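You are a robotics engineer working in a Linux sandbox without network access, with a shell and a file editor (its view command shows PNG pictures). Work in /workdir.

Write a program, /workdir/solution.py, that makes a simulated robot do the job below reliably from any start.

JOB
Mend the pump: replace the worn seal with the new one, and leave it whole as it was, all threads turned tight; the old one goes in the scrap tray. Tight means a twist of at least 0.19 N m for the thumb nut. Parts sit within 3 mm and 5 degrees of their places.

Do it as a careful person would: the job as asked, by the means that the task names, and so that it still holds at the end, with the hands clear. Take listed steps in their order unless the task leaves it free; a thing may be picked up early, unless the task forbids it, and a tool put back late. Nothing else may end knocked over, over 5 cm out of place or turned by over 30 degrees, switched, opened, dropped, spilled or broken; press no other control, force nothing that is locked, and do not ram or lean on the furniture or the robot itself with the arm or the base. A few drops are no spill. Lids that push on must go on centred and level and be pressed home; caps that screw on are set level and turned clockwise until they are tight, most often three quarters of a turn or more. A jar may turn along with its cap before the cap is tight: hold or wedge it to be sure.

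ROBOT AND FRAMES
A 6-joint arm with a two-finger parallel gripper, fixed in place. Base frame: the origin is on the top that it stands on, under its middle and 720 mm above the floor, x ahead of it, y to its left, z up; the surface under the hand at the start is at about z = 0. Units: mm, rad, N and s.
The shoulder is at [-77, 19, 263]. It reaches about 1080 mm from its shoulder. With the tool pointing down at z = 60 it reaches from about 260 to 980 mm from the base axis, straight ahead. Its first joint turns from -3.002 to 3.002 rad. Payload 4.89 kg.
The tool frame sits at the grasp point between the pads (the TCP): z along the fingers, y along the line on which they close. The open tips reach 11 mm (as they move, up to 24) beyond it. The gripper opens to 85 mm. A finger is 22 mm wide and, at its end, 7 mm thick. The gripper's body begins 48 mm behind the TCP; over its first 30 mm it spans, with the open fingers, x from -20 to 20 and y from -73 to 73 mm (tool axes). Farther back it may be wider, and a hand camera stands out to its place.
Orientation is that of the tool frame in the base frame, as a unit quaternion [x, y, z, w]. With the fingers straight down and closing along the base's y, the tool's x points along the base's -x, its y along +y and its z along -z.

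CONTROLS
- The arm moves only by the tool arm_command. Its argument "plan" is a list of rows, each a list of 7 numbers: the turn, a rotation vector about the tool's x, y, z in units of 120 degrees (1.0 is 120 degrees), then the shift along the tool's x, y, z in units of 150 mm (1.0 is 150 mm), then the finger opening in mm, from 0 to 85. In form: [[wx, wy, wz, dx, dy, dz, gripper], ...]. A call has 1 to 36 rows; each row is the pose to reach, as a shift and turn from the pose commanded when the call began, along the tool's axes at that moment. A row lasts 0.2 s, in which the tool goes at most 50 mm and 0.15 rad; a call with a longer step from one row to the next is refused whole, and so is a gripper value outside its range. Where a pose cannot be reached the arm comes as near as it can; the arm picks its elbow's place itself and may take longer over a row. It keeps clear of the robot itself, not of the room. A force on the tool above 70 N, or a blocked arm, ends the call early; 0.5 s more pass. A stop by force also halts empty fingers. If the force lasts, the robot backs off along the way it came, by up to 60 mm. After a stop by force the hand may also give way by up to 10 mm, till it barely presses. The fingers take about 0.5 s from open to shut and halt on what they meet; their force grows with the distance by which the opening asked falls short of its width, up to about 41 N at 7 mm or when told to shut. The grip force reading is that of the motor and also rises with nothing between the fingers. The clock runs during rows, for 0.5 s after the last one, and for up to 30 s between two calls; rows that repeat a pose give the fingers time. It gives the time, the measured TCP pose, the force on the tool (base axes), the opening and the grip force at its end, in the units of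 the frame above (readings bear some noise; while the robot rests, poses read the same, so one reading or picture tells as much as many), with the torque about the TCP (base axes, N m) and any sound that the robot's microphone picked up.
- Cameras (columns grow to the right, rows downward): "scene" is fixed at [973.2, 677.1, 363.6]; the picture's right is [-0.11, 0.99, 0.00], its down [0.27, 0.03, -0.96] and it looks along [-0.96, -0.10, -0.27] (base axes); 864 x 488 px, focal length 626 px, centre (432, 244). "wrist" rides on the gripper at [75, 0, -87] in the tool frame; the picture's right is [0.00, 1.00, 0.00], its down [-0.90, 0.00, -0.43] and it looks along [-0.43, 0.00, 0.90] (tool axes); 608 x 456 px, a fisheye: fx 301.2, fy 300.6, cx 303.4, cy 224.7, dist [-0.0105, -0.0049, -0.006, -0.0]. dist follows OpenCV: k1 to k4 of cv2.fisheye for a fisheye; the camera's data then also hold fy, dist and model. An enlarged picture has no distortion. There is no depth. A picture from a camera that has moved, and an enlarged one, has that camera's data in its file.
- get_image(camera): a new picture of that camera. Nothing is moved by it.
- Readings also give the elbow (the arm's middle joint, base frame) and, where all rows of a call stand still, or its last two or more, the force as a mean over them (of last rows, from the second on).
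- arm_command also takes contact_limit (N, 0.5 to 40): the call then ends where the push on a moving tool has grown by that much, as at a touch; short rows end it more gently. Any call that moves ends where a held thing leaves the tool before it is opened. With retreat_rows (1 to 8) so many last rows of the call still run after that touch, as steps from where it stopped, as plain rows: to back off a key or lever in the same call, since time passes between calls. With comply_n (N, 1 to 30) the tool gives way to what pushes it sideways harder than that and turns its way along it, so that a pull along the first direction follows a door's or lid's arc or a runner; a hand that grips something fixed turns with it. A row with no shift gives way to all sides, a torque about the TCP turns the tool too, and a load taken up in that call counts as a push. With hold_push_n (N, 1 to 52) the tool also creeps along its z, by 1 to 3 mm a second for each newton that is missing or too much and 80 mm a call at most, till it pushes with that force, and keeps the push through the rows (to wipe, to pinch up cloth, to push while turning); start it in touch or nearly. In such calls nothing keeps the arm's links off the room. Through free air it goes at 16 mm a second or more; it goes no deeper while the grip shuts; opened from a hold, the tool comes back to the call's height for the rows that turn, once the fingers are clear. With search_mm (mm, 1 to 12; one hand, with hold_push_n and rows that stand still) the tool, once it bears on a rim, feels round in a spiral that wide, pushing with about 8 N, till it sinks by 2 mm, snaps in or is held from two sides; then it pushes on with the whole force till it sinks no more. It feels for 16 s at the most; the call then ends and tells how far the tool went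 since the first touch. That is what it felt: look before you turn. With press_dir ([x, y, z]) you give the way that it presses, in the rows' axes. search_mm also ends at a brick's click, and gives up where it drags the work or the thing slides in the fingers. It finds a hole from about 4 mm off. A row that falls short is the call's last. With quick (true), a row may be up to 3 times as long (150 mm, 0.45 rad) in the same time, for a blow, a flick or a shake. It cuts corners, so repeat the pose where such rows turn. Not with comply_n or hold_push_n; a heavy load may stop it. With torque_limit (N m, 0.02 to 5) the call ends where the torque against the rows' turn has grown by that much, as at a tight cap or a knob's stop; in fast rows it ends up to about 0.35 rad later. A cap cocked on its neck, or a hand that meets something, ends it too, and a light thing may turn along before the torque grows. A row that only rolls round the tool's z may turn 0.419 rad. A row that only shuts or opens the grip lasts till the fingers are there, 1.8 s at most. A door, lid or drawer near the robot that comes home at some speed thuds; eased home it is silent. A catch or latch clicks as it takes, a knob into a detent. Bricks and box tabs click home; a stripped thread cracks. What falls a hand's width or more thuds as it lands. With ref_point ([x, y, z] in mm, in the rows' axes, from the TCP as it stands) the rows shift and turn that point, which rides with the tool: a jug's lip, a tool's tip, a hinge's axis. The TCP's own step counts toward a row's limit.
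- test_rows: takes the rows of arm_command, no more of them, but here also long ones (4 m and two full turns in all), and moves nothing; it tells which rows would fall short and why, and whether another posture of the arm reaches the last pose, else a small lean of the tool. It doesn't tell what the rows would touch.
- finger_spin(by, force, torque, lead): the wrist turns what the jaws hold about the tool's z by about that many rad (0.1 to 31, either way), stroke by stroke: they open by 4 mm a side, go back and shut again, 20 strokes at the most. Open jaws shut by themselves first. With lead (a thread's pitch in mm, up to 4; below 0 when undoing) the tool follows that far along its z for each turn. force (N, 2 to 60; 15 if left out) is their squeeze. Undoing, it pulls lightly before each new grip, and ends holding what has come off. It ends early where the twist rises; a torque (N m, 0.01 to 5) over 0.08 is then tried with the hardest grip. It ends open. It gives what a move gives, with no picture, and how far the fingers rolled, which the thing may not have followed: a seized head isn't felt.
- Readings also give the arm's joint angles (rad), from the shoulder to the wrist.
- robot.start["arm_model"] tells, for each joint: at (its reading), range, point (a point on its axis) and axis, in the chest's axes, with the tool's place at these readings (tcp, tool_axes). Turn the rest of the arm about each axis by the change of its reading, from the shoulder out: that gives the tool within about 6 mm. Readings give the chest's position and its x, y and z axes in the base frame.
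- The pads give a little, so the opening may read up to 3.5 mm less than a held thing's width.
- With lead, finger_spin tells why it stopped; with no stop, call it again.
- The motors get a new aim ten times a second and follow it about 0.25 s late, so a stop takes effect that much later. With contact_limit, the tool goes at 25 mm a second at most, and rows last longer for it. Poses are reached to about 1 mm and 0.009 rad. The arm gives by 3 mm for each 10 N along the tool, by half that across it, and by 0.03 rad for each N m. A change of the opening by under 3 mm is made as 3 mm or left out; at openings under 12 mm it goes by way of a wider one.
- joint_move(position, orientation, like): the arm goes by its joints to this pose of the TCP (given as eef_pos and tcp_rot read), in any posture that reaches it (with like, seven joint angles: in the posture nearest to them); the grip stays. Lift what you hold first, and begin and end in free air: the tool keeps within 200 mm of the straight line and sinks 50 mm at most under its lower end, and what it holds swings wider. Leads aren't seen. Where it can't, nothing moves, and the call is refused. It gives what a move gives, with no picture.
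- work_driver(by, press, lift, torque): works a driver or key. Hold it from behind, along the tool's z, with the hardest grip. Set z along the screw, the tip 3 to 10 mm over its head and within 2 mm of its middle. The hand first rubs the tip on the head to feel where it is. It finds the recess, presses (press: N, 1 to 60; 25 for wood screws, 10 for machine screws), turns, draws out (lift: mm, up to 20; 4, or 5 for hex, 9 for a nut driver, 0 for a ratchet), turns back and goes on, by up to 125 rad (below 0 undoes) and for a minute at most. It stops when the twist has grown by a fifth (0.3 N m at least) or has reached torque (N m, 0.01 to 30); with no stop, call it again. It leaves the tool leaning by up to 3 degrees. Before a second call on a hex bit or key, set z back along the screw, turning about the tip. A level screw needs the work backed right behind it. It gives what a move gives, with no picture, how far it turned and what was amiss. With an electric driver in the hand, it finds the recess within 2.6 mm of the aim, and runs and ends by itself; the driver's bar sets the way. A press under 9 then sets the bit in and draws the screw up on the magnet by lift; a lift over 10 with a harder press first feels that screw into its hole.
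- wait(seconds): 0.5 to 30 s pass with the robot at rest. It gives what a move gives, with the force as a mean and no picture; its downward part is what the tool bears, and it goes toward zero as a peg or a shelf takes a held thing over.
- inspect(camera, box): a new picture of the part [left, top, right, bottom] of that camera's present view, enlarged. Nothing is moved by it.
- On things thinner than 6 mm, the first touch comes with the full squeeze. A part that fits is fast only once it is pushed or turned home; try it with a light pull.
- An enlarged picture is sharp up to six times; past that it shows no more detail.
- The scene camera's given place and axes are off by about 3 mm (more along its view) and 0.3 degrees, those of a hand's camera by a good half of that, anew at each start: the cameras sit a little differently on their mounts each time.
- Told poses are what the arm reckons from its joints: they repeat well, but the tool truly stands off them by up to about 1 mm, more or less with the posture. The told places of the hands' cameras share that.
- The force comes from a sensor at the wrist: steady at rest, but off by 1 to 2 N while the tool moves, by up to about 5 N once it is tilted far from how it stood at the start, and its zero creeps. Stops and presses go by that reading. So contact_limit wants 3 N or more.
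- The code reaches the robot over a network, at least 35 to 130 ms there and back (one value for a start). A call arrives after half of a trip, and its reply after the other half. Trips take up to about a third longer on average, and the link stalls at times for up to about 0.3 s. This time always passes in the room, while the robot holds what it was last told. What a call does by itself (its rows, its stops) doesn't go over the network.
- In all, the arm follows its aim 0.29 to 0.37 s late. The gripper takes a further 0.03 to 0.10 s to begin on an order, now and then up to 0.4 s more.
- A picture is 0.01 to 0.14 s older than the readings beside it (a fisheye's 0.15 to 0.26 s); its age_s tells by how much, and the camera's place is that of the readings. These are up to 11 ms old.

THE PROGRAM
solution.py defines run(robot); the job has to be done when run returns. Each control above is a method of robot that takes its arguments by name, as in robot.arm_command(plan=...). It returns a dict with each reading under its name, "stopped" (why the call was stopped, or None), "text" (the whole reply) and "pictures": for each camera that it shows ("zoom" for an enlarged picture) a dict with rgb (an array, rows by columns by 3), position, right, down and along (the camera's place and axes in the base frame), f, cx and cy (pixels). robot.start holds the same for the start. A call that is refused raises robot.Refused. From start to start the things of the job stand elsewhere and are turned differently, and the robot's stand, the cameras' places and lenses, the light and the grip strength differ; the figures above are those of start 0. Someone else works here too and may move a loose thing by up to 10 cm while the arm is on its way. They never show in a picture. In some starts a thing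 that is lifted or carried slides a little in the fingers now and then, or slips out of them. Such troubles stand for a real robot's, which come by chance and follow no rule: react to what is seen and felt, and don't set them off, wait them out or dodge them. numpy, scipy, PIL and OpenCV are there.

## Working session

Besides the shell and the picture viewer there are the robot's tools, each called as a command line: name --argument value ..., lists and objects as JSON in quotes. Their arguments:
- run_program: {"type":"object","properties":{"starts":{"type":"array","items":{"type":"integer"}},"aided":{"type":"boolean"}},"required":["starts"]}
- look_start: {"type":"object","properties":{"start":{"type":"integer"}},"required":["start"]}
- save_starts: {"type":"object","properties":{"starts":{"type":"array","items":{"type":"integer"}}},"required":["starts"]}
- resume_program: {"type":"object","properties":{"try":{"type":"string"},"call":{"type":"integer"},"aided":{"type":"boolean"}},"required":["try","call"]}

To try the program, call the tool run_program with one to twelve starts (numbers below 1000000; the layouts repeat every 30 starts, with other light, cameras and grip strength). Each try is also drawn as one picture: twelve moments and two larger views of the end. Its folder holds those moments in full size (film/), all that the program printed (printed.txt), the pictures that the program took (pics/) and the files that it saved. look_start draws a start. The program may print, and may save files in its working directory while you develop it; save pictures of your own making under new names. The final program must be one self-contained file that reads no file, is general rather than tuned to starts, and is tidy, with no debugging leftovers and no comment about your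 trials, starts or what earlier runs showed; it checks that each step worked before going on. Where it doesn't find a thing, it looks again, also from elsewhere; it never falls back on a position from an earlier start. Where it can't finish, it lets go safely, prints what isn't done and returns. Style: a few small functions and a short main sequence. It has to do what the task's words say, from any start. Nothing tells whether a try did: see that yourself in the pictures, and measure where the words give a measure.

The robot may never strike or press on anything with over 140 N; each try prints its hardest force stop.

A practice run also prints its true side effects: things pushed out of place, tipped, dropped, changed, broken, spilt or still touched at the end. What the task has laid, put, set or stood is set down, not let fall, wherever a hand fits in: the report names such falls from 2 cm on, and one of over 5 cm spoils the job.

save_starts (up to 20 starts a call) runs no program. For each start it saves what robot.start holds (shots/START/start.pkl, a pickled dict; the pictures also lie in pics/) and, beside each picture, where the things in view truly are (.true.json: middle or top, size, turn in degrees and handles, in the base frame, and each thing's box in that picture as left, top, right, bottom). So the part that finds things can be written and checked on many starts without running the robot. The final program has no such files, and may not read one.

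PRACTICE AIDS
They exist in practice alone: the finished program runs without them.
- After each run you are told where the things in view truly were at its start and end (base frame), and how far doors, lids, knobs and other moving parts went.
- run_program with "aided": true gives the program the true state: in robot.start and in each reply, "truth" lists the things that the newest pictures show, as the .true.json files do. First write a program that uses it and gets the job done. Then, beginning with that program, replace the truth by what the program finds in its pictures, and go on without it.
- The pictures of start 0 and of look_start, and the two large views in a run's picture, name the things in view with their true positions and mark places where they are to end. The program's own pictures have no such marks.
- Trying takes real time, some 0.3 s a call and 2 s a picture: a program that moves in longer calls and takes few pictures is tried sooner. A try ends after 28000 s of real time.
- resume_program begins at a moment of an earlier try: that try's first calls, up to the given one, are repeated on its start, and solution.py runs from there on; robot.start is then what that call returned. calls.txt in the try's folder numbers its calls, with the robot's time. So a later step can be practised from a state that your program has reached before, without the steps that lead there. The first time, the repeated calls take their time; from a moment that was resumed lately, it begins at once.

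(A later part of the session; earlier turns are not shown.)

run_program --starts '[178,179,180,181,182,183,184,185,186,187,188,189]'

```text
start 178: the program ran to its end; ended at 759 s after 428 calls; force stops 0; side effects: none; picture: runs/050_start178/film.png
truly, at the start (base frame, mm): new seal middle [486.0, 637.0, 6.0], turned 80.0 degrees; pump head middle [339.0, 721.0, 62.0], turned 45.0 degrees; thumb nut middle [320.0, 701.0, 82.0], turned 45.0 degrees; thumb nut middle [359.0, 741.0, 82.0], turned 45.0 degrees; scrap top [509.0, 863.0, 4.0], turned 42.0 degrees
truly, at the end (base frame, mm): pump head middle [339.0, 722.0, 62.0], turned 45.0 degrees; thumb nut middle [320.0, 701.0, 82.0], turned -16.0 degrees; thumb nut middle [359.0, 741.0, 82.0], turned 41.0 degrees; worn seal middle [508.0, 867.0, 10.0], turned -60.0 degrees; scrap top [509.0, 863.0, 4.0], turned 42.0 degrees; leaflet middle [166.0, 818.0, 133.0], turned 34.0 degrees; seal rest middle [226.0, 552.0, 7.0], turned 49.0 degrees; scrap tray middle [509.0, 863.0, 11.0], turned 42.0 degrees
The pump is mended.

start 179: the program ran to its end; ended at 795 s after 446 calls; force stops 0; side effects: none; picture: runs/050_start179/film.png
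truly, at the start (base frame, mm): new seal middle [59.0, 581.0, 6.0], turned 6.0 degrees; pump head middle [233.0, 686.0, 62.0], turned 45.0 degrees; thumb nut middle [214.0, 666.0, 82.0], turned 45.0 degrees; thumb nut middle [253.0, 706.0, 82.0], turned 45.0 degrees; scrap top [403.0, 827.0, 4.0], turned 42.0 degrees
truly, at the end (base frame, mm): pump head middle [233.0, 686.0, 62.0], turned 45.0 degrees; thumb nut middle [214.0, 666.0, 82.0], turned -13.0 degrees; thumb nut middle [253.0, 706.0, 82.0], turned 53.0 degrees; worn seal middle [406.0, 827.0, 10.0], turned 0.0 degrees; scrap top [403.0, 827.0, 4.0], turned 42.0 degrees; leaflet middle [79.0, 896.0, 133.0], turned 41.0 degrees; seal rest middle [120.0, 516.0, 7.0], turned 49.0 degrees; scrap tray middle [403.0, 827.0, 11.0], turned 42.0 degrees
The pump is mended.

start 180: the program ran to its end; ended at 759 s after 434 calls; force stops 0; side effects: none; picture: runs/050_start180/film.png
truly, at the start (base frame, mm): new seal middle [203.0, 595.0, 16.0], turned 133.0 degrees; pump head middle [163.0, 615.0, 62.0], turned 45.0 degrees; thumb nut middle [143.0, 595.0, 82.0], turned 45.0 degrees; thumb nut middle [182.0, 635.0, 82.0], turned 45.0 degrees; scrap top [332.0, 757.0, 4.0], turned 42.0 degrees; seal rest middle [50.0, 445.0, 7.0], turned 49.0 degrees; leaflet middle [-13.0, 782.0, 133.0], turned 49.0 degrees; scrap tray middle [332.0, 757.0, 11.0], turned 42.0 degrees; vacuum gauge middle [-122.0, 274.0, 27.0], turned 45.0 degrees
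truly, at the end (base frame, mm): pump head middle [162.0, 615.0, 62.0], turned 45.0 degrees; thumb nut middle [143.0, 595.0, 82.0], turned -13.0 degrees; thumb nut middle [182.0, 635.0, 82.0], turned 43.0 degrees; worn seal middle [334.0, 757.0, 10.0], turned 0.0 degrees; scrap top [332.0, 757.0, 4.0], turned 42.0 degrees; leaflet middle [-13.0, 782.0, 133.0], turned 49.0 degrees; seal rest middle [50.0, 445.0, 7.0], turned 49.0 degrees; scrap tray middle [332.0, 757.0, 11.0], turned 42.0 degrees
The pump is mended.

start 181: the program ran to its end; ended at 825 s after 462 calls; force stops 0; side effects: none; picture: runs/050_start181/film.png
truly, at the start (base frame, mm): new seal middle [126.0, 683.0, 6.0], turned -21.0 degrees; pump head middle [233.0, 686.0, 62.0], turned 45.0 degrees; thumb nut middle [214.0, 666.0, 82.0], turned 45.0 degrees; thumb nut middle [253.0, 706.0, 82.0], turned 45.0 degrees; scrap top [403.0, 827.0, 4.0], turned 42.0 degrees; seal rest middle [120.0, 516.0, 7.0], turned 49.0 degrees
truly, at the end (base frame, mm): pump head middle [233.0, 686.0, 62.0], turned 45.0 degrees; thumb nut middle [214.0, 666.0, 82.0], turned -100.0 degrees; thumb nut middle [253.0, 706.0, 82.0], turned 60.0 degrees; worn seal middle [403.0, 827.0, 10.0], turned 0.0 degrees; scrap top [403.0, 827.0, 4.0], turned 42.0 degrees; leaflet middle [68.0, 862.0, 133.0], turned 57.0 degrees; seal rest middle [120.0, 516.0, 7.0], turned 49.0 degrees; scrap tray middle [403.0, 827.0, 11.0], turned 42.0 degrees
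Trying again: the thumb nut is not in the fingers.
The pump is mended.

start 182: the program ran to its end; ended at 825 s after 473 calls; force stops 0; side effects: none; picture: runs/050_start182/film.png
truly, at the start (base frame, mm): new seal middle [120.0, 595.0, 14.0], turned 104.0 degrees; pump head middle [233.0, 686.0, 62.0], turned 45.0 degrees; thumb nut middle [214.0, 666.0, 82.0], turned 45.0 degrees; thumb nut middle [253.0, 706.0, 82.0], turned 45.0 degrees; scrap top [403.0, 827.0, 4.0], turned 42.0 degrees; seal rest middle [90.0, 576.0, 7.0], turned 73.0 degrees; vacuum gauge middle [-52.0, 344.0, 27.0], turned 45.0 degrees; blue cartridge middle [-75.0, 280.0, 46.0], turned 45.0 degrees; green cartridge middle [-107.0, 313.0, 46.0], turned 45.0 degrees; bleed screw middle [-108.0, 401.0, 23.0], turned 45.0 degrees; yellow cartridge middle [-140.0, 345.0, 46.0], turned 45.0 degrees
truly, at the end (base frame, mm): pump head middle [233.0, 686.0, 62.0], turned 45.0 degrees; thumb nut middle [214.0, 666.0, 82.0], turned -6.0 degrees; thumb nut middle [253.0, 706.0, 82.0], turned 29.0 degrees; worn seal middle [405.0, 827.0, 10.0], turned 90.0 degrees; scrap top [403.0, 827.0, 4.0], turned 42.0 degrees; leaflet middle [105.0, 820.0, 133.0], turned 45.0 degrees; seal rest middle [90.0, 576.0, 7.0], turned 73.0 degrees; scrap tray middle [403.0, 827.0, 11.0], turned 42.0 degrees
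Trying again: the new seal sits askew in the fingers.
Trying again: the pump head is not in the fingers.
The pump is mended.

start 183: the program ran to its end; ended at 740 s after 432 calls; force stops 0; side effects: none; picture: runs/050_start183/film.png
truly, at the start (base frame, mm): new seal middle [128.0, 553.0, 6.0], turned -134.0 degrees; pump head middle [233.0, 615.0, 62.0], turned 45.0 degrees; thumb nut middle [214.0, 595.0, 82.0], turned 45.0 degrees; thumb nut middle [253.0, 635.0, 82.0], turned 45.0 degrees; scrap top [403.0, 757.0, 4.0], turned 42.0 degrees; scrap tray middle [403.0, 757.0, 11.0], turned 42.0 degrees; seal rest middle [120.0, 445.0, 7.0], turned 49.0 degrees; leaflet middle [98.0, 781.0, 133.0], turned 51.0 degrees
truly, at the end (base frame, mm): pump head middle [233.0, 615.0, 62.0], turned 45.0 degrees; thumb nut middle [214.0, 595.0, 82.0], turned -30.0 degrees; thumb nut middle [253.0, 635.0, 82.0], turned 73.0 degrees; worn seal middle [405.0, 757.0, 10.0], turned 90.0 degrees; scrap top [403.0, 757.0, 4.0], turned 42.0 degrees; leaflet middle [98.0, 781.0, 133.0], turned 51.0 degrees; seal rest middle [120.0, 445.0, 7.0], turned 49.0 degrees; scrap tray middle [403.0, 757.0, 11.0], turned 42.0 degrees
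The pump is mended.

start 184: the program ran to its end; ended at 764 s after 440 calls; force stops 0; side effects: none; picture: runs/050_start184/film.png
truly, at the start (base frame, mm): new seal middle [566.0, -355.0, 6.0], turned -165.0 degrees; pump head middle [686.0, -233.0, 62.0], turned -45.0 degrees; thumb nut middle [666.0, -214.0, 82.0], turned -45.0 degrees; thumb nut middle [706.0, -253.0, 82.0], turned -45.0 degrees; scrap top [827.0, -403.0, 4.0], turned -48.0 degrees; seal rest middle [516.0, -120.0, 7.0], turned -41.0 degrees; leaflet middle [723.0, -31.0, 133.0], turned -38.0 degrees; scrap tray middle [827.0, -403.0, 11.0], turned -48.0 degrees
truly, at the end (base frame, mm): pump head middle [686.0, -233.0, 62.0], turned -45.0 degrees; thumb nut middle [666.0, -214.0, 82.0], turned -126.0 degrees; thumb nut middle [706.0, -253.0, 82.0], turned -38.0 degrees; worn seal middle [827.0, -405.0, 10.0], turned 40.0 degrees; scrap top [827.0, -403.0, 4.0], turned -48.0 degrees; leaflet middle [723.0, -31.0, 133.0], turned -38.0 degrees; seal rest middle [516.0, -120.0, 7.0], turned -41.0 degrees; scrap tray middle [827.0, -403.0, 11.0], turned -48.0 degrees
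The pump is mended.

start 185: the program ran to its end; ended at 740 s after 436 calls; force stops 0; side effects: none; picture: runs/050_start185/film.png
truly, at the start (base frame, mm): new seal middle [310.0, 557.0, 6.0], turned 114.0 degrees; pump head middle [269.0, 651.0, 62.0], turned 45.0 degrees; thumb nut middle [249.0, 631.0, 82.0], turned 45.0 degrees; thumb nut middle [289.0, 670.0, 82.0], turned 45.0 degrees; scrap top [438.0, 792.0, 4.0], turned 42.0 degrees; seal rest middle [156.0, 481.0, 7.0], turned 49.0 degrees
truly, at the end (base frame, mm): pump head middle [269.0, 651.0, 62.0], turned 45.0 degrees; thumb nut middle [249.0, 631.0, 82.0], turned -32.0 degrees; thumb nut middle [289.0, 670.0, 82.0], turned 52.0 degrees; worn seal middle [440.0, 793.0, 10.0], turned 90.0 degrees; scrap top [438.0, 792.0, 4.0], turned 42.0 degrees; leaflet middle [76.0, 828.0, 133.0], turned 49.0 degrees; seal rest middle [156.0, 481.0, 7.0], turned 49.0 degrees; scrap tray middle [438.0, 792.0, 11.0], turned 42.0 degrees
The pump is mended.

start 186: the program ran to its end; ended at 759 s after 428 calls; force stops 0; side effects: none; picture: runs/050_start186/film.png
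truly, at the start (base frame, mm): new seal middle [140.0, 708.0, 6.0], turned -172.0 degrees; pump head middle [233.0, 686.0, 62.0], turned 45.0 degrees; thumb nut middle [214.0, 666.0, 82.0], turned 45.0 degrees; thumb nut middle [253.0, 706.0, 82.0], turned 45.0 degrees; scrap top [403.0, 827.0, 4.0], turned 42.0 degrees; leaflet middle [33.0, 801.0, 133.0], turned 42.0 degrees; seal rest middle [120.0, 516.0, 7.0], turned 49.0 degrees; bleed screw middle [-108.0, 401.0, 23.0], turned 45.0 degrees; vacuum gauge middle [-52.0, 344.0, 27.0], turned 45.0 degrees; red cartridge middle [-173.0, 378.0, 46.0], turned 45.0 degrees; yellow cartridge middle [-140.0, 345.0, 46.0], turned 45.0 degrees; green cartridge middle [-107.0, 313.0, 46.0], turned 45.0 degrees
truly, at the end (base frame, mm): pump head middle [233.0, 686.0, 62.0], turned 44.0 degrees; thumb nut middle [214.0, 666.0, 82.0], turned -31.0 degrees; thumb nut middle [253.0, 706.0, 82.0], turned 62.0 degrees; worn seal middle [406.0, 827.0, 10.0], turned 127.0 degrees; scrap top [403.0, 827.0, 4.0], turned 42.0 degrees; leaflet middle [33.0, 801.0, 133.0], turned 42.0 degrees; seal rest middle [120.0, 516.0, 7.0], turned 49.0 degrees; scrap tray middle [403.0, 827.0, 11.0], turned 42.0 degrees
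The pump is mended.

start 187: the program ran to its end; ended at 817 s after 439 calls; force stops 0; side effects: none; picture: runs/050_start187/film.png
truly, at the start (base frame, mm): new seal middle [158.0, 568.0, 6.0], turned -97.0 degrees; pump head middle [198.0, 651.0, 62.0], turned 45.0 degrees; thumb nut middle [178.0, 631.0, 82.0], turned 45.0 degrees; thumb nut middle [218.0, 670.0, 82.0], turned 45.0 degrees; scrap top [368.0, 792.0, 4.0], turned 42.0 degrees; seal rest middle [85.0, 481.0, 7.0], turned 49.0 degrees
truly, at the end (base frame, mm): pump head middle [197.0, 651.0, 62.0], turned 45.0 degrees; thumb nut middle [178.0, 631.0, 82.0], turned -16.0 degrees; thumb nut middle [218.0, 670.0, 82.0], turned 71.0 degrees; worn seal middle [369.0, 790.0, 10.0], turned 131.0 degrees; scrap top [368.0, 792.0, 4.0], turned 42.0 degrees; leaflet middle [-48.0, 708.0, 133.0], turned 55.0 degrees; seal rest middle [85.0, 481.0, 7.0], turned 49.0 degrees; scrap tray middle [368.0, 792.0, 11.0], turned 42.0 degrees
The pump is mended.

start 188: the program ran to its end; ended at 852 s after 488 calls; force stops 0; side effects: none; picture: runs/050_start188/film.png
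truly, at the start (base frame, mm): new seal middle [595.0, -159.0, 6.0], turned 157.0 degrees; pump head middle [686.0, -233.0, 62.0], turned -45.0 degrees; thumb nut middle [666.0, -214.0, 82.0], turned -45.0 degrees; thumb nut middle [706.0, -253.0, 82.0], turned -45.0 degrees; scrap top [827.0, -403.0, 4.0], turned -48.0 degrees; seal rest middle [516.0, -120.0, 7.0], turned -41.0 degrees; vacuum gauge middle [344.0, 52.0, 27.0], turned -45.0 degrees; blue cartridge middle [280.0, 75.0, 46.0], turned -45.0 degrees
truly, at the end (base frame, mm): pump head middle [686.0, -233.0, 62.0], turned -45.0 degrees; thumb nut middle [666.0, -214.0, 82.0], turned 144.0 degrees; thumb nut middle [706.0, -253.0, 82.0], turned -47.0 degrees; worn seal middle [828.0, -404.0, 10.0], turned -90.0 degrees; scrap top [827.0, -403.0, 4.0], turned -48.0 degrees; leaflet middle [867.0, -119.0, 133.0], turned -58.0 degrees; seal rest middle [516.0, -120.0, 7.0], turned -41.0 degrees; scrap tray middle [827.0, -403.0, 11.0], turned -48.0 degrees
Trying again: the thumb nut is not in the fingers.
Trying again: the thumb nut is not in the fingers.
The pump is mended.

start 189: the program ran to its end; ended at 921 s after 537 calls; force stops 0; side effects: none; picture: runs/050_start189/film.png
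truly, at the start (base frame, mm): new seal middle [147.0, 395.0, 6.0], turned 166.0 degrees; pump head middle [198.0, 651.0, 62.0], turned 45.0 degrees; thumb nut middle [178.0, 631.0, 82.0], turned 45.0 degrees; thumb nut middle [218.0, 670.0, 82.0], turned 45.0 degrees; scrap top [368.0, 792.0, 4.0], turned 42.0 degrees; red cartridge middle [-208.0, 342.0, 46.0], turned 45.0 degrees; yellow cartridge middle [-175.0, 310.0, 46.0], turned 45.0 degrees; bleed screw middle [-144.0, 366.0, 23.0], turned 45.0 degrees; green cartridge middle [-143.0, 277.0, 46.0], turned 45.0 degrees; yellow stopcock middle [-245.0, 301.0, 23.0], turned 45.0 degrees; vacuum gauge middle [-87.0, 309.0, 27.0], turned 45.0 degrees; blue stopcock middle [-212.0, 269.0, 23.0], turned 45.0 degrees; fittings holder middle [-159.0, 293.0, 8.0], turned 45.0 degrees; blue cartridge middle [-110.0, 245.0, 46.0], turned 45.0 degrees; red stopcock middle [-180.0, 236.0, 23.0], turned 45.0 degrees; green stopcock middle [-147.0, 204.0, 23.0], turned 45.0 degrees
truly, at the end (base frame, mm): pump head middle [198.0, 651.0, 62.0], turned 45.0 degrees; thumb nut middle [178.0, 631.0, 82.0], turned -68.0 degrees; thumb nut middle [218.0, 670.0, 82.0], turned 52.0 degrees; worn seal middle [368.0, 792.0, 10.0], turned -109.0 degrees; scrap top [368.0, 792.0, 4.0], turned 42.0 degrees; leaflet middle [69.0, 815.0, 133.0], turned 33.0 degrees; seal rest middle [85.0, 481.0, 7.0], turned 49.0 degrees; scrap tray middle [368.0, 792.0, 11.0], turned 42.0 degrees
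Trying again: the worn seal is not in the fingers.
Trying again: the thumb nut is not in the fingers.
Trying again: the thumb nut is not in the fingers.
Trying again: the thumb nut sits askew in the fingers.
Trying again: the thumb nut sits askew in the fingers.
The pump is mended.
```

```bash
cd /workdir && mkdir -p good050 && cp p?_*.py good050/; wc -l solution.py final.py; python3 slips.py 050; for r in runs/050_start*; do echo -n "${r#runs/}: "; awk '/ zero /{z=$4} /final_twist/{printf "%s %.2f  ", $(NF-2), $NF-z}' $r/trace.txt; grep -h " seat " $r/trace.txt | grep -v RAISED | sed 's/.*err//' | tr -d '\n' | cut -c1-120; done; grep -h "heard" runs/050_start*/trace.txt | grep -o "heard: [^|]*" | sort | uniq -c
```

```text
 1113 solution.py
 1057 final.py
 2170 total
050_start181  115.7 + 6.8 thumb nut [-71. -50. 125.] -> [   2. -114.    6.] d  97 t179.3
050_start182  476.5 + 7.7 pump head [  1. -90. 125.] -> [ 13. -91.  14.] d  12 t1.1
050_start188  118.2 +10.1 thumb nut [-141. -130.   60.] -> [-129. -123.    6.] d  14 t0.7
050_start188  148.5 + 7.5 thumb nut [-158. -184.   60.] -> [-130. -132.    9.] d  59 t178.9
050_start189  324.4 + 7.2 worn seal [150. -12. 129.] -> [141. -36.   3.] d  26 t179.7
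050_start189  526.1 + 5.1 thumb nut [-139. -131.   60.] -> [-141. -131.    7.] d   1 t0.6
050_start189  556.4 + 6.5 thumb nut [-86. -68.  60.] -> [-101.  -56.   17.] d  19 t86.6
12
050_start178: True 0.36  True 0.32   [ 0.2  0.4 -1. ] [-0.   0.3  0.7] [ 0.1 -0.3  0.1] [ 0.1 -0.2  0.5]
050_start179: True 0.36  True 0.36   [ 0.2  0.1 -0.8] [0.1 0.3 0.2] [-0.2  0.1  0.1] [ 0.1 -0.1 -0.1]
050_start180: True 0.31  True 0.37   [ 0.2  0.1 -0.6] [-0.4 -0.3  0.4] [0.2 0.3 0.2] [ 0.1 -0.1  0.2]
050_start181: True 0.40  True 0.35   [ 0.2  0.4 -0.4] [0.1 0.1 0.4] [ 0.2 -0.3  0. ] [ 0.2 -0.4  0.2]
050_start182: True 0.35  True 0.31   [ 0.1  0.5 -0.7] [-0.2  0.3  0.4] [ 0.  -0.1  0.1] [-0.  0. -0.]
050_start183: True 0.32  True 0.34   [ 0.1  0.6 -1.1] [-0.   0.   0.3] [-0.2 -0.3  0. ] [ 0.  -0.2 -0.1]
050_start184: True 0.31  True 0.32   [ 0.1  0.2 -0.5] [-0.   0.1  0.8] [ 0.2 -0.1 -0.2] [ 0.2 -0.2 -0.1]
050_start185: True 0.32  True 0.32   [ 0.5  0.  -0.2] [0.3 0.3 0.5] [-0.2  0.2 -0.1] [-0.1 -0.2 -0.4]
050_start186: True 0.36  True 0.32   [-0.1  0.6 -0.8] [-0.4 -0.6 -0.4] [-0.  -0.6  0.1] [-0.1 -0.5 -0. ]
050_start187: True 0.38  True 0.40   [ 0.3  1.  -1.8] [-0.2  0.   0.4] [ 0.2  0.1 -0.2] [ 0.2  0.2 -0.2]
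050_start188: True 0.31  True 0.35   [ 0.2  0.3 -0.5] [ 0.  -0.2  0.3] [-0.3 -0.1 -0.4] [-0.5 -0.2 -0.1]
050_start189: True 0.39  True 0.34   [ 0.7 -0.1 -0.6] [ 0.4 -0.2  0.2] [-0.2 -0.3 -0.3] [-0.4 -0.1 -0.1]
      1 heard: thud 
```

```bash
cd /workdir && cat p3_job.py
```

```text
# ---------------------------------------------------------------- finding things

# Blocks in the pump's frame, mirrored in x: middle x, half length, half width, top.
BASE_BLOCKS = [(0, 75, 50, 10), (0, 40, 23, BODY_TOP)]
HEAD_BLOCKS = [(0, 38, 18, HEAD_TOP)]
PIN_BLOCKS = [(0, 5, 5, PLUNGER_TOP), (STUD_X, 3, 3, STUD_TOP)]
FITTING_BLOCKS = [(0, 8, 27, 70), (STUD_X, 13, 13, HEAD_TOP + 15)]
# Where the camera goes to look around, in the pump's frame.
OUTLOOKS = [(0, -150), (0, 30), (-180, -60), (180, -60), (-150, -260), (150, -260), (0, -360)]
CLOSING_IN = (2, 1.5, 1, 0.6, 0.6, 0.35, 0.35)     # how far edges are sought in each round of a fit


def search_views(arm):
    """The scene camera's picture, then the hand camera's from places round the base."""
    yield View(arm.robot.get_image(camera="scene")["pictures"]["scene"])
    start = azimuth(arm.pose.p)
    for swing in (0, -0.5, 0.5, 0):
        arm.go(down(450 * heading(start + swing) + (OUTLOOK + 50) * Z, start + swing + np.pi))
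        yield arm.look()
        yield View(arm.robot.get_image(camera="scene")["pictures"]["scene"])


def find_pump(arm):
    """The pump's pose to a few mm, checked from above."""
    arm.rise(OUTLOOK + 30)
    for view in search_views(arm):
        guess = spot_pump(view)
        if guess:
            arm.go(down(guess.p + (OUTLOOK + 30) * Z, azimuth(guess.p) + np.pi))
            guess = spot_pump(arm.look()) or guess
            poses = [level(guess.p, guess.yaw + flip + off * 0.04) for flip in (0, np.pi) for off in range(-5, 6)]
            pose, share = fit_model(arm.zoom(guess.p + STUD_TOP * Z, 65), PUMP_EDGES, poses, 14, (4, 4, 5, 0, 0, 0.05))
            if share > 0.55:
                return level([*pose.p[:2], 0], pose.yaw)
    raise Trouble("the pump was not found")


def side_views(arm, pump):
    """Pairs of close pictures of the pump's top, from opposite sides."""
    for off in (0, 0.5, -0.5):
        views = []
        for side in (SQUARE, -SQUARE):
            arm.go(down(pump.p + (HOVER + 10) * Z, pump.yaw + side + off), exact=True)
            views.append(arm.zoom(pump.p + STUD_TOP * Z, 62))
        yield views


def calibrate(arm, pump):
    """Views from two sides fix both the pump's pose and the camera's place on the hand."""
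    for views in side_views(arm, pump):
        seen = [fit_model(view, PUMP_EDGES, [pump], 9, (3, 3, 3, 0, 0, 0.03))[0].p for view in views]
        rough = level(np.mean(seen, 0) * [1, 1, 0], pump.yaw)
        shift = Pose(views[0].camera.R.inv().apply(rough.p - seen[0]))
        for view in views:
            view.camera *= shift
        pose, matched, offset = fit_edges(views, PUMP_EDGES, rough, (3, 3, 0, 0, 0, 0.03), CLOSING_IN, mount_error=2.0)
        if matched.mean() > 0.62:
            arm.mount *= shift * Pose(offset)
            return pose
    raise Trouble("the pump could not be measured")


class Bench:
    """What stands where, as far as it has been seen."""

    def __init__(self, arm):
        self.arm = arm
        self.pump = calibrate(arm, find_pump(arm))
        self.front = self.pump.yaw - SQUARE
        self.studs = self.pump.at([-STUD_X * X, STUD_X * X])
        self.cells = self.pump.at(grid(np.arange(-420, 420, CELL), np.arange(-420, 170, CELL)))
        self.head_on = True
        self.overview = self.bare = self.tray = self.left = None
        self.dealt_with, self.blocked = [], []     # places of nuts to pass over; grasps that failed

    def height(self, points, blocks, margin=0.0):
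        x, y, _ = np.moveaxis(abs(self.pump.inv().at(points)), -1, 0)
        return np.max([top * (abs(x - middle) < long + margin) * (y < wide + margin)
                       for middle, long, wide, top in blocks], 0)

    def ground(self, points):
        in_tray = self.tray is not None and apart(points, self.tray) < 55
        return np.maximum(self.height(points, BASE_BLOCKS + HEAD_BLOCKS * self.head_on), TRAY_FLOOR * in_tray)

    def look_from(self, x, y):
        """Put the camera high over this place of the pump's frame, keeping the hand well before the leaflet."""
        place = self.pump.at([x, min(y + self.arm.mount.p[0], 110), 0])
        self.arm.rise(HOVER)
        self.arm.opening = 85
        place = np.clip(apart(place, 0), 430, 920) * heading(azimuth(place))
        with suppress(OutOfReach):      # a view from short of there will do
            self.arm.go(down(place + OUTLOOK * Z, self.front))

    def views(self):
        for number, place in enumerate(OUTLOOKS):
            self.look_from(*place)
            view = self.arm.look()
            if number == 0:
                self.overview, self.bare = view, view.bare()
            yield view

    def blobs(self, view, kind):
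        """The middles of the patches that have this part's colour and about its size.

        The head's only colour is its arrow, which may lie face down, so anything of its size counts too."""
        cells = self.cells + (self.ground(self.cells) + kind.half)[..., None] * Z
        colour = view.mask(kind.colour)
        for mask, least, most in [(colour, 3, 20), (1 - view.bare(), 19, 36)] if kind is HEAD else [(colour, 4.5, 20)]:
            depth = view.patches(mask, cells)
            deepest = ndimage.maximum_filter(depth, 11)
            peaks, count = ndimage.label((depth > 0.8 * deepest) & (depth > least) & (deepest < most))
            yield from (cells[peaks == k + 1].mean(0) for k in range(count))

    def measure(self, kind, point, *guesses):
        """The pose of the part at about this point, or None if it is not there."""
        reach = 0.7 * kind.radius
        view = self.arm.zoom(point, kind.radius + reach + 12)
        pose, share = fit_model(view, kind.edges, [*attitudes(kind, point), *guesses], reach)
        # A nut's underside has faint edges, and the head's plain sides are easily mistaken.
        if share < (0.4 if kind is NUT and pose.tilt > 3 else 0.7 if kind is HEAD and pose.tilt > 1 else 0.5):
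            return None
        alike = {NUT: NEW_SEAL, NEW_SEAL: NUT}.get(kind)
        if share < 0.75 and alike and fit_model(view, alike.edges, attitudes(alike, point), reach)[1] > share:
            return None
        if self.left and apart(pose.p, self.left.p) < 20 and pose.axis @ self.left.axis < -0.8:
            return pose * Pose(0 * Z, turn(np.pi * X))    # its ends were told apart better in the fingers
        return pose

    def find(self, kind, near=None):
        """The part's pose, seen alike from two places, which a drawing of it would not be."""
        for view in self.views():
            points = sorted(self.blobs(view, kind), key=lambda p: apart(p, self.pump.p if near is None else near))
            if near is not None:    # glare can hide a part's colour
                points.insert(sum(apart(p, near) < 20 for p in points), near)
            for point in [p for p in points if all(apart(p, other) > 15 for other in self.dealt_with)]:
                x, y, _ = self.pump.inv().at(point)
                if apart(point, self.arm.pose.p) > 170:
                    self.look_from(x, y)
                first = self.measure(kind, point)
                if first:
                    self.look_from(x + np.copysign(100, x), y)
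                    second = self.measure(kind, first.p, first)
                    if second and np.linalg.norm(second.p - first.p) < 10:
                        return second
        raise Trouble(f"the {kind.name} was not found")

    def spot_tray(self, view):
        """The middle of the scrap tray's floor, or None if it is not in view."""
        depth = view.patches(view.mask("red"), self.cells + 14 * Z)
        return self.cells[depth > 0.8 * depth.max()].mean(0) + TRAY_FLOOR * Z if depth.max() > 28 else None

    def find_tray(self):
        for view in self.views():
            self.tray = self.spot_tray(view)
            if self.tray is not None:
                return self.tray
        raise Trouble("the scrap tray was not found")

    def free_spot(self, kind):
        """Bare bench with room for the part and the fingers: the head before the pump, small parts out of its way."""
        room = ndimage.distance_transform_edt(self.overview.sample(self.bare, self.cells) > 0.5, CELL)
        x, y, _ = np.moveaxis(self.pump.inv().at(self.cells), -1, 0)
        aside = 0 if kind is HEAD else np.copysign(140, self.pump.inv().at(self.arm.pose.p)[0])
        cost = np.hypot(x - aside, y + 130) + 10 * np.maximum(kind.opening / 2 + 32 - room, 0)
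        handy = (y < -105) & (y > -230) & (abs(apart(self.cells, 0) - 630) < 260)
        cost[~handy | (room < kind.opening / 2 + 10)] = np.inf
        if np.isinf(cost.min()):
            raise Trouble(f"there is no room for the {kind.name}")
        return self.cells.reshape(-1, 3)[cost.argmin()]

    def crowding(self, tool, kind, part):
        """How awkward this pose of the hand is: near the pump, its leaflet, other things or the arm's limits."""
        points = tool.at(hand_outline(kind.opening))
        pump = self.height(points, BASE_BLOCKS + PIN_BLOCKS + (HEAD_BLOCKS + FITTING_BLOCKS) * self.head_on, 3)
        leaflet = 2 * (self.pump.inv().at(points)[:, 1] - max(70, self.pump.inv().at(part)[1] + 13))
        low = points[(points[:, 2] < 35) & (apart(points, part) > kind.radius + 25)]
        clutter = np.sum(self.overview.sample(self.bare, low) < 0.5)
        again = sum(max(1 - apart(tool.at(20 * Z), old.at(20 * Z)) / 12 - 2 * abs(np.sin(tool.yaw - old.yaw)), 0)
                    for old in self.blocked)
        strained = np.cos(tool.yaw - azimuth(tool.p)) > 0.85 or not 400 < apart(tool.at(-WRIST_BACK * Z), 0) < REACH
        return (0.2 * np.clip(np.maximum(pump, leaflet) - points[:, 2], 0, 10).sum() + 0.5 * clutter
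                + 20 * (again + strained) + 40 * abs(tool.R.apply(Y)[2]) - np.cos(tool.yaw - self.front))


# ---------------------------------------------------------------- handling parts

def foot(kind, part):
    """The height of a part's lowest point."""
    return part.at(kind.edges[:, 0])[:, 2].min()


def span(kind, part, tool):
    """The part's width between the fingers."""
    return 2 * (kind.half if abs(part.axis @ tool.R.apply(Y)) > 0.7 else kind.radius)


def grasp(bench, kind, part, yaw, lean, aside=0.0):
    """A pose of the tool for gripping a part, with the fingertips just clear of what it lies on."""
    tool = down(part.p, yaw)
    _, along, up = (tool.inv() * part).R.apply(X)
    if kind is HEAD and abs(up) > 0.1:      # one of its ends rests on something
        tool *= Pose(0 * Z, turn(np.arctan(up / along) * X))
    tool *= Pose(0 * Z, turn(lean * Y)) * Pose((4 * abs(lean) - kind.grip) * Z + aside * X)
    tips = tool.at(hand_outline(2 * kind.radius))[:, 2].min()
    return tool.raised(max(max(foot(kind, part), bench.ground(part.p)) + 1 - tips, 0))


def grasps(bench, kind, part, asides=(0,)):
    """Tool poses that would grip a part, each with its awkwardness.

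    A round part that is not upright is gripped across its level diameter, if possible by a hand that leans
    toward its top, so that leaning the other way turns it over.  One on its rim may be taken by its faces.
    Beside the pump the fingers may have to close along its wall instead, which swings the part round."""
    lean = min(part.tilt / 2, np.pi / 4) * (part.tilt > {HEAD: 0.6, WORN_SEAL: np.pi}.get(kind, 0.2))
    if kind is HEAD:
        yaws = part.yaw + np.array([-SQUARE, SQUARE])
    elif np.sin(part.tilt) < 0.2:
        yaws = bench.front + np.arange(24) * np.pi / 12
    else:
        yaws = azimuth(part.axis) + np.arange(0, 4, 1 if np.sin(part.tilt) > 0.95 else 2) * SQUARE
    beside_pump = kind is not HEAD and apart(part.p, bench.pump.p) < 80
    for yaw in [*yaws, *bench.front + np.arange(4 * beside_pump) * SQUARE]:
        for angle, aside in {(lean, 0), (-lean, 0), *((0, aside) for aside in asides)}:
            tool = grasp(bench, kind, part, yaw, angle, aside)
            misfit = aside ** 2 / 10 + 25 * abs(wrap(yaws - yaw)).min() - 10 * (tool.inv() * part).tilt
            cost = bench.crowding(tool, kind, part.p) + misfit
            if abs(angle) > 0.6:
                cost += min(bench.crowding(grasp(bench, kind, part, yaw, -angle), kind, part.p), 4)
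            yield tool, cost


def choose_grasp(bench, kind, part):
    """The least awkward grasp that has bare ground under the fingers."""
    view = bench.arm.look()
    bare = view.bare()

    def room(tool):
        across = np.arange(span(kind, part, tool) / 2 + 5, kind.opening / 2 + 10)
        under = tool.at(grid(np.arange(-12, 13), np.append(across, -across), kind.grip))
        if bench.ground(part.p) == TRAY_FLOOR:      # keep off the tray's walls
            return -max(apart(under, bench.tray).max() - 42, 0) / 10
        return view.sample(bare, under).mean()

    return min(grasps(bench, kind, part, (0, -4, 4, -7, 7)), key=lambda g: g[1] - 40 * room(g[0]))[0]


def grip_on(bench, kind, part):
    arm = bench.arm
    tool = choose_grasp(bench, kind, part)
    bench.blocked.append(tool)      # until it has worked
    arm.opening = kind.opening
    arm.hover(tool)
    stopped = arm.move(tool.raised(25), step=5, contact_limit=10) or arm.touch(tool)
    if not stopped or arm.pose.p[2] < tool.p[2] + 3:
        arm.grip(0, kind)
        if -4 < arm.width - span(kind, part, tool) < 1.4:
            bench.blocked.pop()
            return
        arm.grip(kind.opening)
    raise Astray(f"the fingers met something beside the {kind.name}")


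def lift(arm, height=HOVER):
    """Draw the gripped part up off whatever it sits on."""
    if arm.move(arm.pose.raised(max(height - arm.pose.p[2], 8)), step=5, contact_limit=20):
        kind = arm.holding
        arm.grip(kind.opening)
        raise Astray(f"the {kind.name} is stuck")


def look_in_hand(arm):
    """Measure how the part sits in the fingers now."""
    kind, was = arm.holding, arm.held
    view = arm.zoom(arm.pose.at(was.p), kind.radius + 18)
    view.camera = arm.mount
    swings = np.arange(-4, 5) * 0.2
    if kind is not HEAD and abs(was.axis @ (arm.mount.p - was.p)) > 60:     # an end faces the camera: which one?
        swings = np.append(swings, swings + np.pi)
    poses = [Pose(was.p + deeper * Z, turn(swing * Y) * was.R) for deeper in (-4, 0, 4) for swing in swings]
    pose, share = fit_model(view, kind.edges, poses, 8, (3, 1, 4, 0.03, 0.15, 0.02))
    if share < 0.5:
        raise Astray(f"the {kind.name} cannot be made out in the fingers")
    arm.held = pose


def held_lean(arm):
    """How far the held part is swung from upright between the fingers."""
    x, y, z = arm.held.axis
    return np.arctan2(-x, -z) if abs(y) < 0.7 else 0.0


def aim(arm, place, yaw):
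    """The tool's pose that stands the held part at a place, the head with its front toward yaw.

    The part is to stand upright; if the hand cannot lean that far, on its rim or else upside down."""
    lean = held_lean(arm)
    spin = azimuth(arm.held.R.apply(-Y)) if arm.holding is HEAD and abs(lean) < 0.5 else 0.0
    lean -= np.sign(lean) * SQUARE * np.ceil(abs(lean) / SQUARE - 0.6)
    return down(place, yaw) * Pose(arm.held.p, turn(np.clip(lean, -0.8, 0.8) * Y) * turn(spin * Z)).inv()


def carry(bench, goal):
    """Take the held part to above a pose, keeping low where the bench is open and the hand is upright."""
    arm = bench.arm

    def height(point):
        near = apart(bench.studs, point).min() < arm.holding.radius + 55 or bench.pump.inv().at(point)[1] > 40
        return HOVER if near or min(arm.pose.tilt, goal.tilt) < 2.5 else LOW

    for z, leg in [(z, list(leg)) for z, leg in groupby(np.linspace(arm.pose.p, goal.p, 100), height)]:
        if abs(arm.pose.p[2] - z) > 3:
            arm.go(arm.pose.raised(z - arm.pose.p[2]))
        arm.go(Pose(np.append(leg[-1][:2], z), goal.R))


def release(arm):
    arm.grip(arm.holding.opening)
    arm.rise(HOVER)


def lower(bench, tool):
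    """Lower the held part at about this pose of the tool until something bears it, and let go."""
    arm = bench.arm
    arm.go(tool.raised(25))
    if not arm.touch(tool.raised(-12)):
        raise Trouble(f"nothing bears the {arm.holding.name}")
    bench.left = arm.pose * arm.held
    release(arm)


def set_down(bench, floor):
    """Stand the held part on this point of the bench or the tray, so that it is easy to pick up again."""
    arm, kind = bench.arm, bench.arm.holding
    place = floor + kind.half * Z

    def awkwardness(tool):
        return bench.crowding(tool, kind, place) + min(cost for _, cost in grasps(bench, kind, tool * arm.held))

    yaws = [bench.front] if kind is HEAD else bench.front + np.arange(12) * np.pi / 6
    tool = min((aim(arm, place, yaw) for yaw in yaws), key=awkwardness)
    carry(bench, tool)
    lower(bench, tool)


def park(bench):
    """Set the held part down on the bench.  One that is being turned over stays on its spot if there is room."""
    arm, kind = bench.arm, bench.arm.holding
    here = np.append(arm.pose.at(arm.held.p)[:2], kind.half)
    tool = aim(arm, here, arm.pose.yaw)
    if arm.pose.tilt < 2.5 and bench.ground(here) == 0 and bench.crowding(tool.raised(8), kind, here) < 5:
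        lower(bench, tool)
    else:
        set_down(bench, bench.free_spot(kind))


def let_go(bench):
    """Set down whatever is still held: on a free spot, or else right below the hand."""
    arm = bench.arm
    with suppress(Trouble):
        if arm.holding:
            park(bench)
    with suppress(Astray):
        if arm.holding:
            arm.touch(arm.pose.raised(-arm.pose.p[2]), step=4)
            release(arm)


def scrap(bench):
    """Lay the held part in the tray, checking from above that the tray still stands there."""
    arm = bench.arm
    for _ in range(3):
        arm.hover(down(bench.tray + HOVER * Z, bench.front))
        seen, expected = bench.spot_tray(arm.look()), bench.tray
        if seen is None:
            break
        bench.tray = seen
        if apart(seen, expected) < 20:
            return set_down(bench, seen)
    raise Astray("the scrap tray has moved")


def seat(bench, place, yaw, pin_top):
    """Lower the held part over its pins until it bears at its place."""
    arm, kind = bench.arm, bench.arm.holding
    depth = pin_top - (place[2] - kind.half)
    slack = min(depth / 2, 4)

    def gap():
        return arm.pose.at(arm.held.p)[2] - place[2]

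    def straight_aim():
        if arm.held.tilt < np.pi - 0.15 or abs(arm.held.p[0]) > 6:
            raise Astray(f"the {kind.name} sits askew in the fingers")
        return aim(arm, place, yaw)

    for _ in range(3):
        carry(bench, straight_aim())
        look_in_hand(arm)
        tool = straight_aim()
        arm.go(tool.raised(depth + 5), exact=True)
        arm.touch(tool.raised(-5))
        if gap() > slack:
            arm.send([(0 * Z, 0 * Z)] * 3, hold_push_n=8, search_mm=2.5)
        if -3.5 < gap() < slack:
            return
        lift(arm)
    raise Astray(f"the {kind.name} does not go on")


# ---------------------------------------------------------------- threads

def regrip(arm, stud, height, wrist):
    """Let go of the nut at this height on its stud, roll the wrist back and grip it again.

    Gives the twist that the sensor read while the hand was free."""
    arm.grip(NUT.opening - 4)
    arm.roll(wrist - arm.wrist)
    arm.go(down(stud + (height + NUT.grip + 0.5) * Z, arm.pose.yaw))
    zero = arm.twist
    arm.grip(0, NUT)
    return zero


def comes_off(arm):
    return not arm.touch(arm.pose.raised(8), step=1)


def unscrew(bench, stud, height):
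    """Turn a nut up its stud, stroke by stroke, until a light pull lifts it."""
    arm = bench.arm
    arm.opening = NUT.opening
    arm.hover(down(stud + HOVER * Z, bench.front))
    arm.go(down(stud + HOVER * Z, bench.front))
    for _ in range(14):
        regrip(arm, stud, min(height, NUT_LOOSE), WRIST_END)
        arm.roll(-WRIST_END - arm.wrist, PITCH)
        height += PITCH * WRIST_END / np.pi
        if height > NUT_LOOSE - 0.5 and comes_off(arm):
            return
    raise Trouble("a thumb nut does not come undone")


def final_twist(arm, stud, height):
    """Twist a nut that has met the head in small steps.  Tells whether it is tight."""
    zero, most = regrip(arm, stud, height, 0.0), 0.0
    for _ in range(16):
        arm.roll(0.04)
        most = max(most, arm.twist - zero)
        if most > 0.3:
            break
    return most > 0.24


def screw_on(bench, stud):
    """Set the held nut on its stud, run it down and turn it tight."""
    arm = bench.arm
    seat(bench, stud + NUT_LOOSE * Z, bench.front, STUD_TOP)
    height, about = NUT_LOOSE, arm.held.p
    for _ in range(12):
        start = arm.wrist
        met = arm.roll(WRIST_END - start, PITCH, 0.4 if height > NUT_TIGHT + 1.3 else 0.17, about, torque_limit=0.1)
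        height, about = max(height - PITCH * (arm.wrist - start) / (2 * np.pi), NUT_TIGHT), 0 * Z
        if met and final_twist(arm, stud, height):
            return release(arm)
        regrip(arm, stud, height, -WRIST_END)
    if comes_off(arm):
        raise Astray("the thumb nut has not caught its thread")
    raise Trouble("a thumb nut does not turn tight")


# ---------------------------------------------------------------- the job

def take(bench, kind, part):
    """Pick a part up from where it was seen, unscrewing a nut that is on a stud."""
    arm, bench.left = bench.arm, None
    stud = min(bench.studs, key=lambda s: apart(s, part.p))
    if kind is NUT and apart(stud, part.p) < 6:
        unscrew(bench, stud, max(NUT_TIGHT, part.p[2] - 2.5))
        arm.held = Pose((NUT.grip + 0.5) * Z, turn(np.pi * X))
    else:
        gap = foot(kind, part) - bench.ground(part.p)
        if gap < (6 if part.tilt > 0.2 else 0):     # heights are what pictures tell worst
            part = part.raised(-gap)
        grip_on(bench, kind, part)
        arm.held = arm.pose.inv() * part
    lift(arm, HOVER if part.p[2] > BODY_TOP else arm.pose.p[2] + 20)
    look_in_hand(arm)


def bring(bench, kind, near, deliver, arrived):
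    """Take a part and deliver it, again if need be, until it is seen to have arrived.  Gives its place.

    A part that has fallen into place is set down anew, unless the fingers cannot get at it there."""
    arm, delivered, bench.blocked = bench.arm, False, []
    for _ in range(20):
        try:
            part = bench.find(kind, near)
            if arrived(part) and (delivered or len(bench.blocked) > 3):
                return part.p
            delivered = False
            take(bench, kind, part)
            deliver()
            delivered = True
        except Astray as astray:
            print(f"Trying again: {astray}.")
            let_go(bench)
        near = arm.pose.at(kind.grip * Z)
        near[2] = bench.ground(near) + kind.half
    raise Trouble(f"the {kind.name} could not be brought to its place")


def take_off(bench, kind, place):
    return bring(bench, kind, place, lambda: park(bench), lambda part: part.p[2] < 35 and part.tilt < 0.3)


def sits_at(part, place):
    return apart(part.p, place) < 5 and abs(part.p[2] - place[2]) < 4.5 and part.tilt < 0.3


def put_on(bench, kind, near, place, yaw, pin_top):
    def deliver():
        seat(bench, place, yaw, pin_top)
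        release(bench.arm)

    bring(bench, kind, near, deliver,
          lambda part: sits_at(part, place) and (kind is not HEAD or abs(wrap(part.yaw - bench.pump.yaw)) < 0.08))


def scrap_worn_seal(bench, near):
    return bring(bench, WORN_SEAL, near, lambda: scrap(bench),
                 lambda part: apart(part.p, bench.find_tray()) < 50 and part.p[2] < 22)


def check_pump(bench):
    """Both nuts have to stand as low as they did at first."""
    bench.arm.rise(HOVER + 10)
    for views in side_views(bench.arm, bench.pump):
        pose, matched, _ = fit_edges(views, NUT_TOPS, bench.pump, (2, 2, 3, 0, 0.02, 0.02), CLOSING_IN)
        if matched.mean() > 0.5 and np.linalg.norm(pose.p - bench.pump.p) < 1.5:
            return
    raise Trouble("the pump does not look as it did")


def mend(bench):
    """The steps of the job; each is named once it is done."""
    seal_seat = bench.pump.at((BODY_TOP + NEW_SEAL.half) * Z)
    head_seat = bench.pump.at((BODY_TOP + HEAD.half) * Z)
    for stud in bench.studs:
        bench.dealt_with.append(take_off(bench, NUT, stud + NUT_TIGHT * Z))
    nuts, bench.dealt_with = bench.dealt_with, []
    yield
    bench.head_on = False
    head = take_off(bench, HEAD, head_seat)
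    yield
    scrap_worn_seal(bench, seal_seat)
    yield
    put_on(bench, NEW_SEAL, None, seal_seat, bench.front - SQUARE, PLUNGER_TOP)
    yield
    put_on(bench, HEAD, head, head_seat, bench.front, STUD_TOP)
    bench.head_on = True
    yield
    for stud, nut in zip(bench.studs, nuts):
        bring(bench, NUT, nut, lambda: screw_on(bench, stud), lambda part: sits_at(part, stud + NUT_TIGHT * Z))
        bench.dealt_with.append(stud)
    check_pump(bench)
    yield


def withdraw(arm, bench):
    """Set down what is still held and take the hand clear."""
    with suppress(Trouble, arm.robot.Refused):
        if arm.holding:
            lift(arm)
            let_go(bench)
    with suppress(Trouble, arm.robot.Refused):
        arm.rise(HOVER)
        arm.go(down([*arm.pose.p[:2], OUTLOOK], arm.pose.yaw))


def run(robot):
    arm, bench = Arm(robot), None
    steps = ["nuts off", "head off", "worn seal in the scrap tray", "new seal on", "head on", "nuts on and tight"]
    try:
        bench = Bench(arm)
        for _ in mend(bench):
            steps.pop(0)
        print("The pump is mended.")
    except (Trouble, robot.Refused) as trouble:
        print(f"Stopped: {trouble}.  Not done: {', '.join(steps)}.")
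    finally:
        withdraw(arm, bench)
```

```bash
cd /workdir && ls && cat build.sh && grep -n "each is named" p3_job.py && wc -l p1_vision.py p2_motion.py p3_job.py solution.py && diff -r good050/p3_job.py p3_job.py && echo same
```

```text
aided1.py
build.sh
d1.py
d10.py
d11.py
d12.py
d13.py
d2.py
d3.py
d4.py
d5.py
d6.py
d7.py
d8.py
d9.py
dev.py
devstart.py
devtail.py
e.py
ed.py
final.py
good028
good044
good050
lib0.py
lib0b.py
lib1.py
m1.py
mont.py
p1_vision.py
p2_motion.py
p3_job.py
pic.py
pics
runs
setup.py
setup2.py
shots
slips.py
solution.py
start0
t1.py
t10.py
t11.py
t12.py
t13.py
t14.py
t15.py
t16.py
t17.py
t18.py
t19.py
t2.py
t20.py
t21.py
t22.py
t23.py
t24.py
t25.py
t3.py
t4.py
t5.py
t6.py
t7.py
t8.py
t9.py
tr.sh
v
#!/bin/bash
cd /workdir; cat p1_vision.py p2_motion.py p3_job.py > final.py
if [ "$1" = final ]; then cp final.py solution.py; else cat final.py devtail.py $1 > solution.py; fi
python3 -c "import solution" && wc -l solution.py
547:    """The steps of the job; each is named once it is done."""
  348 p1_vision.py
  116 p2_motion.py
  593 p3_job.py
 1113 solution.py
 2170 total
same
```

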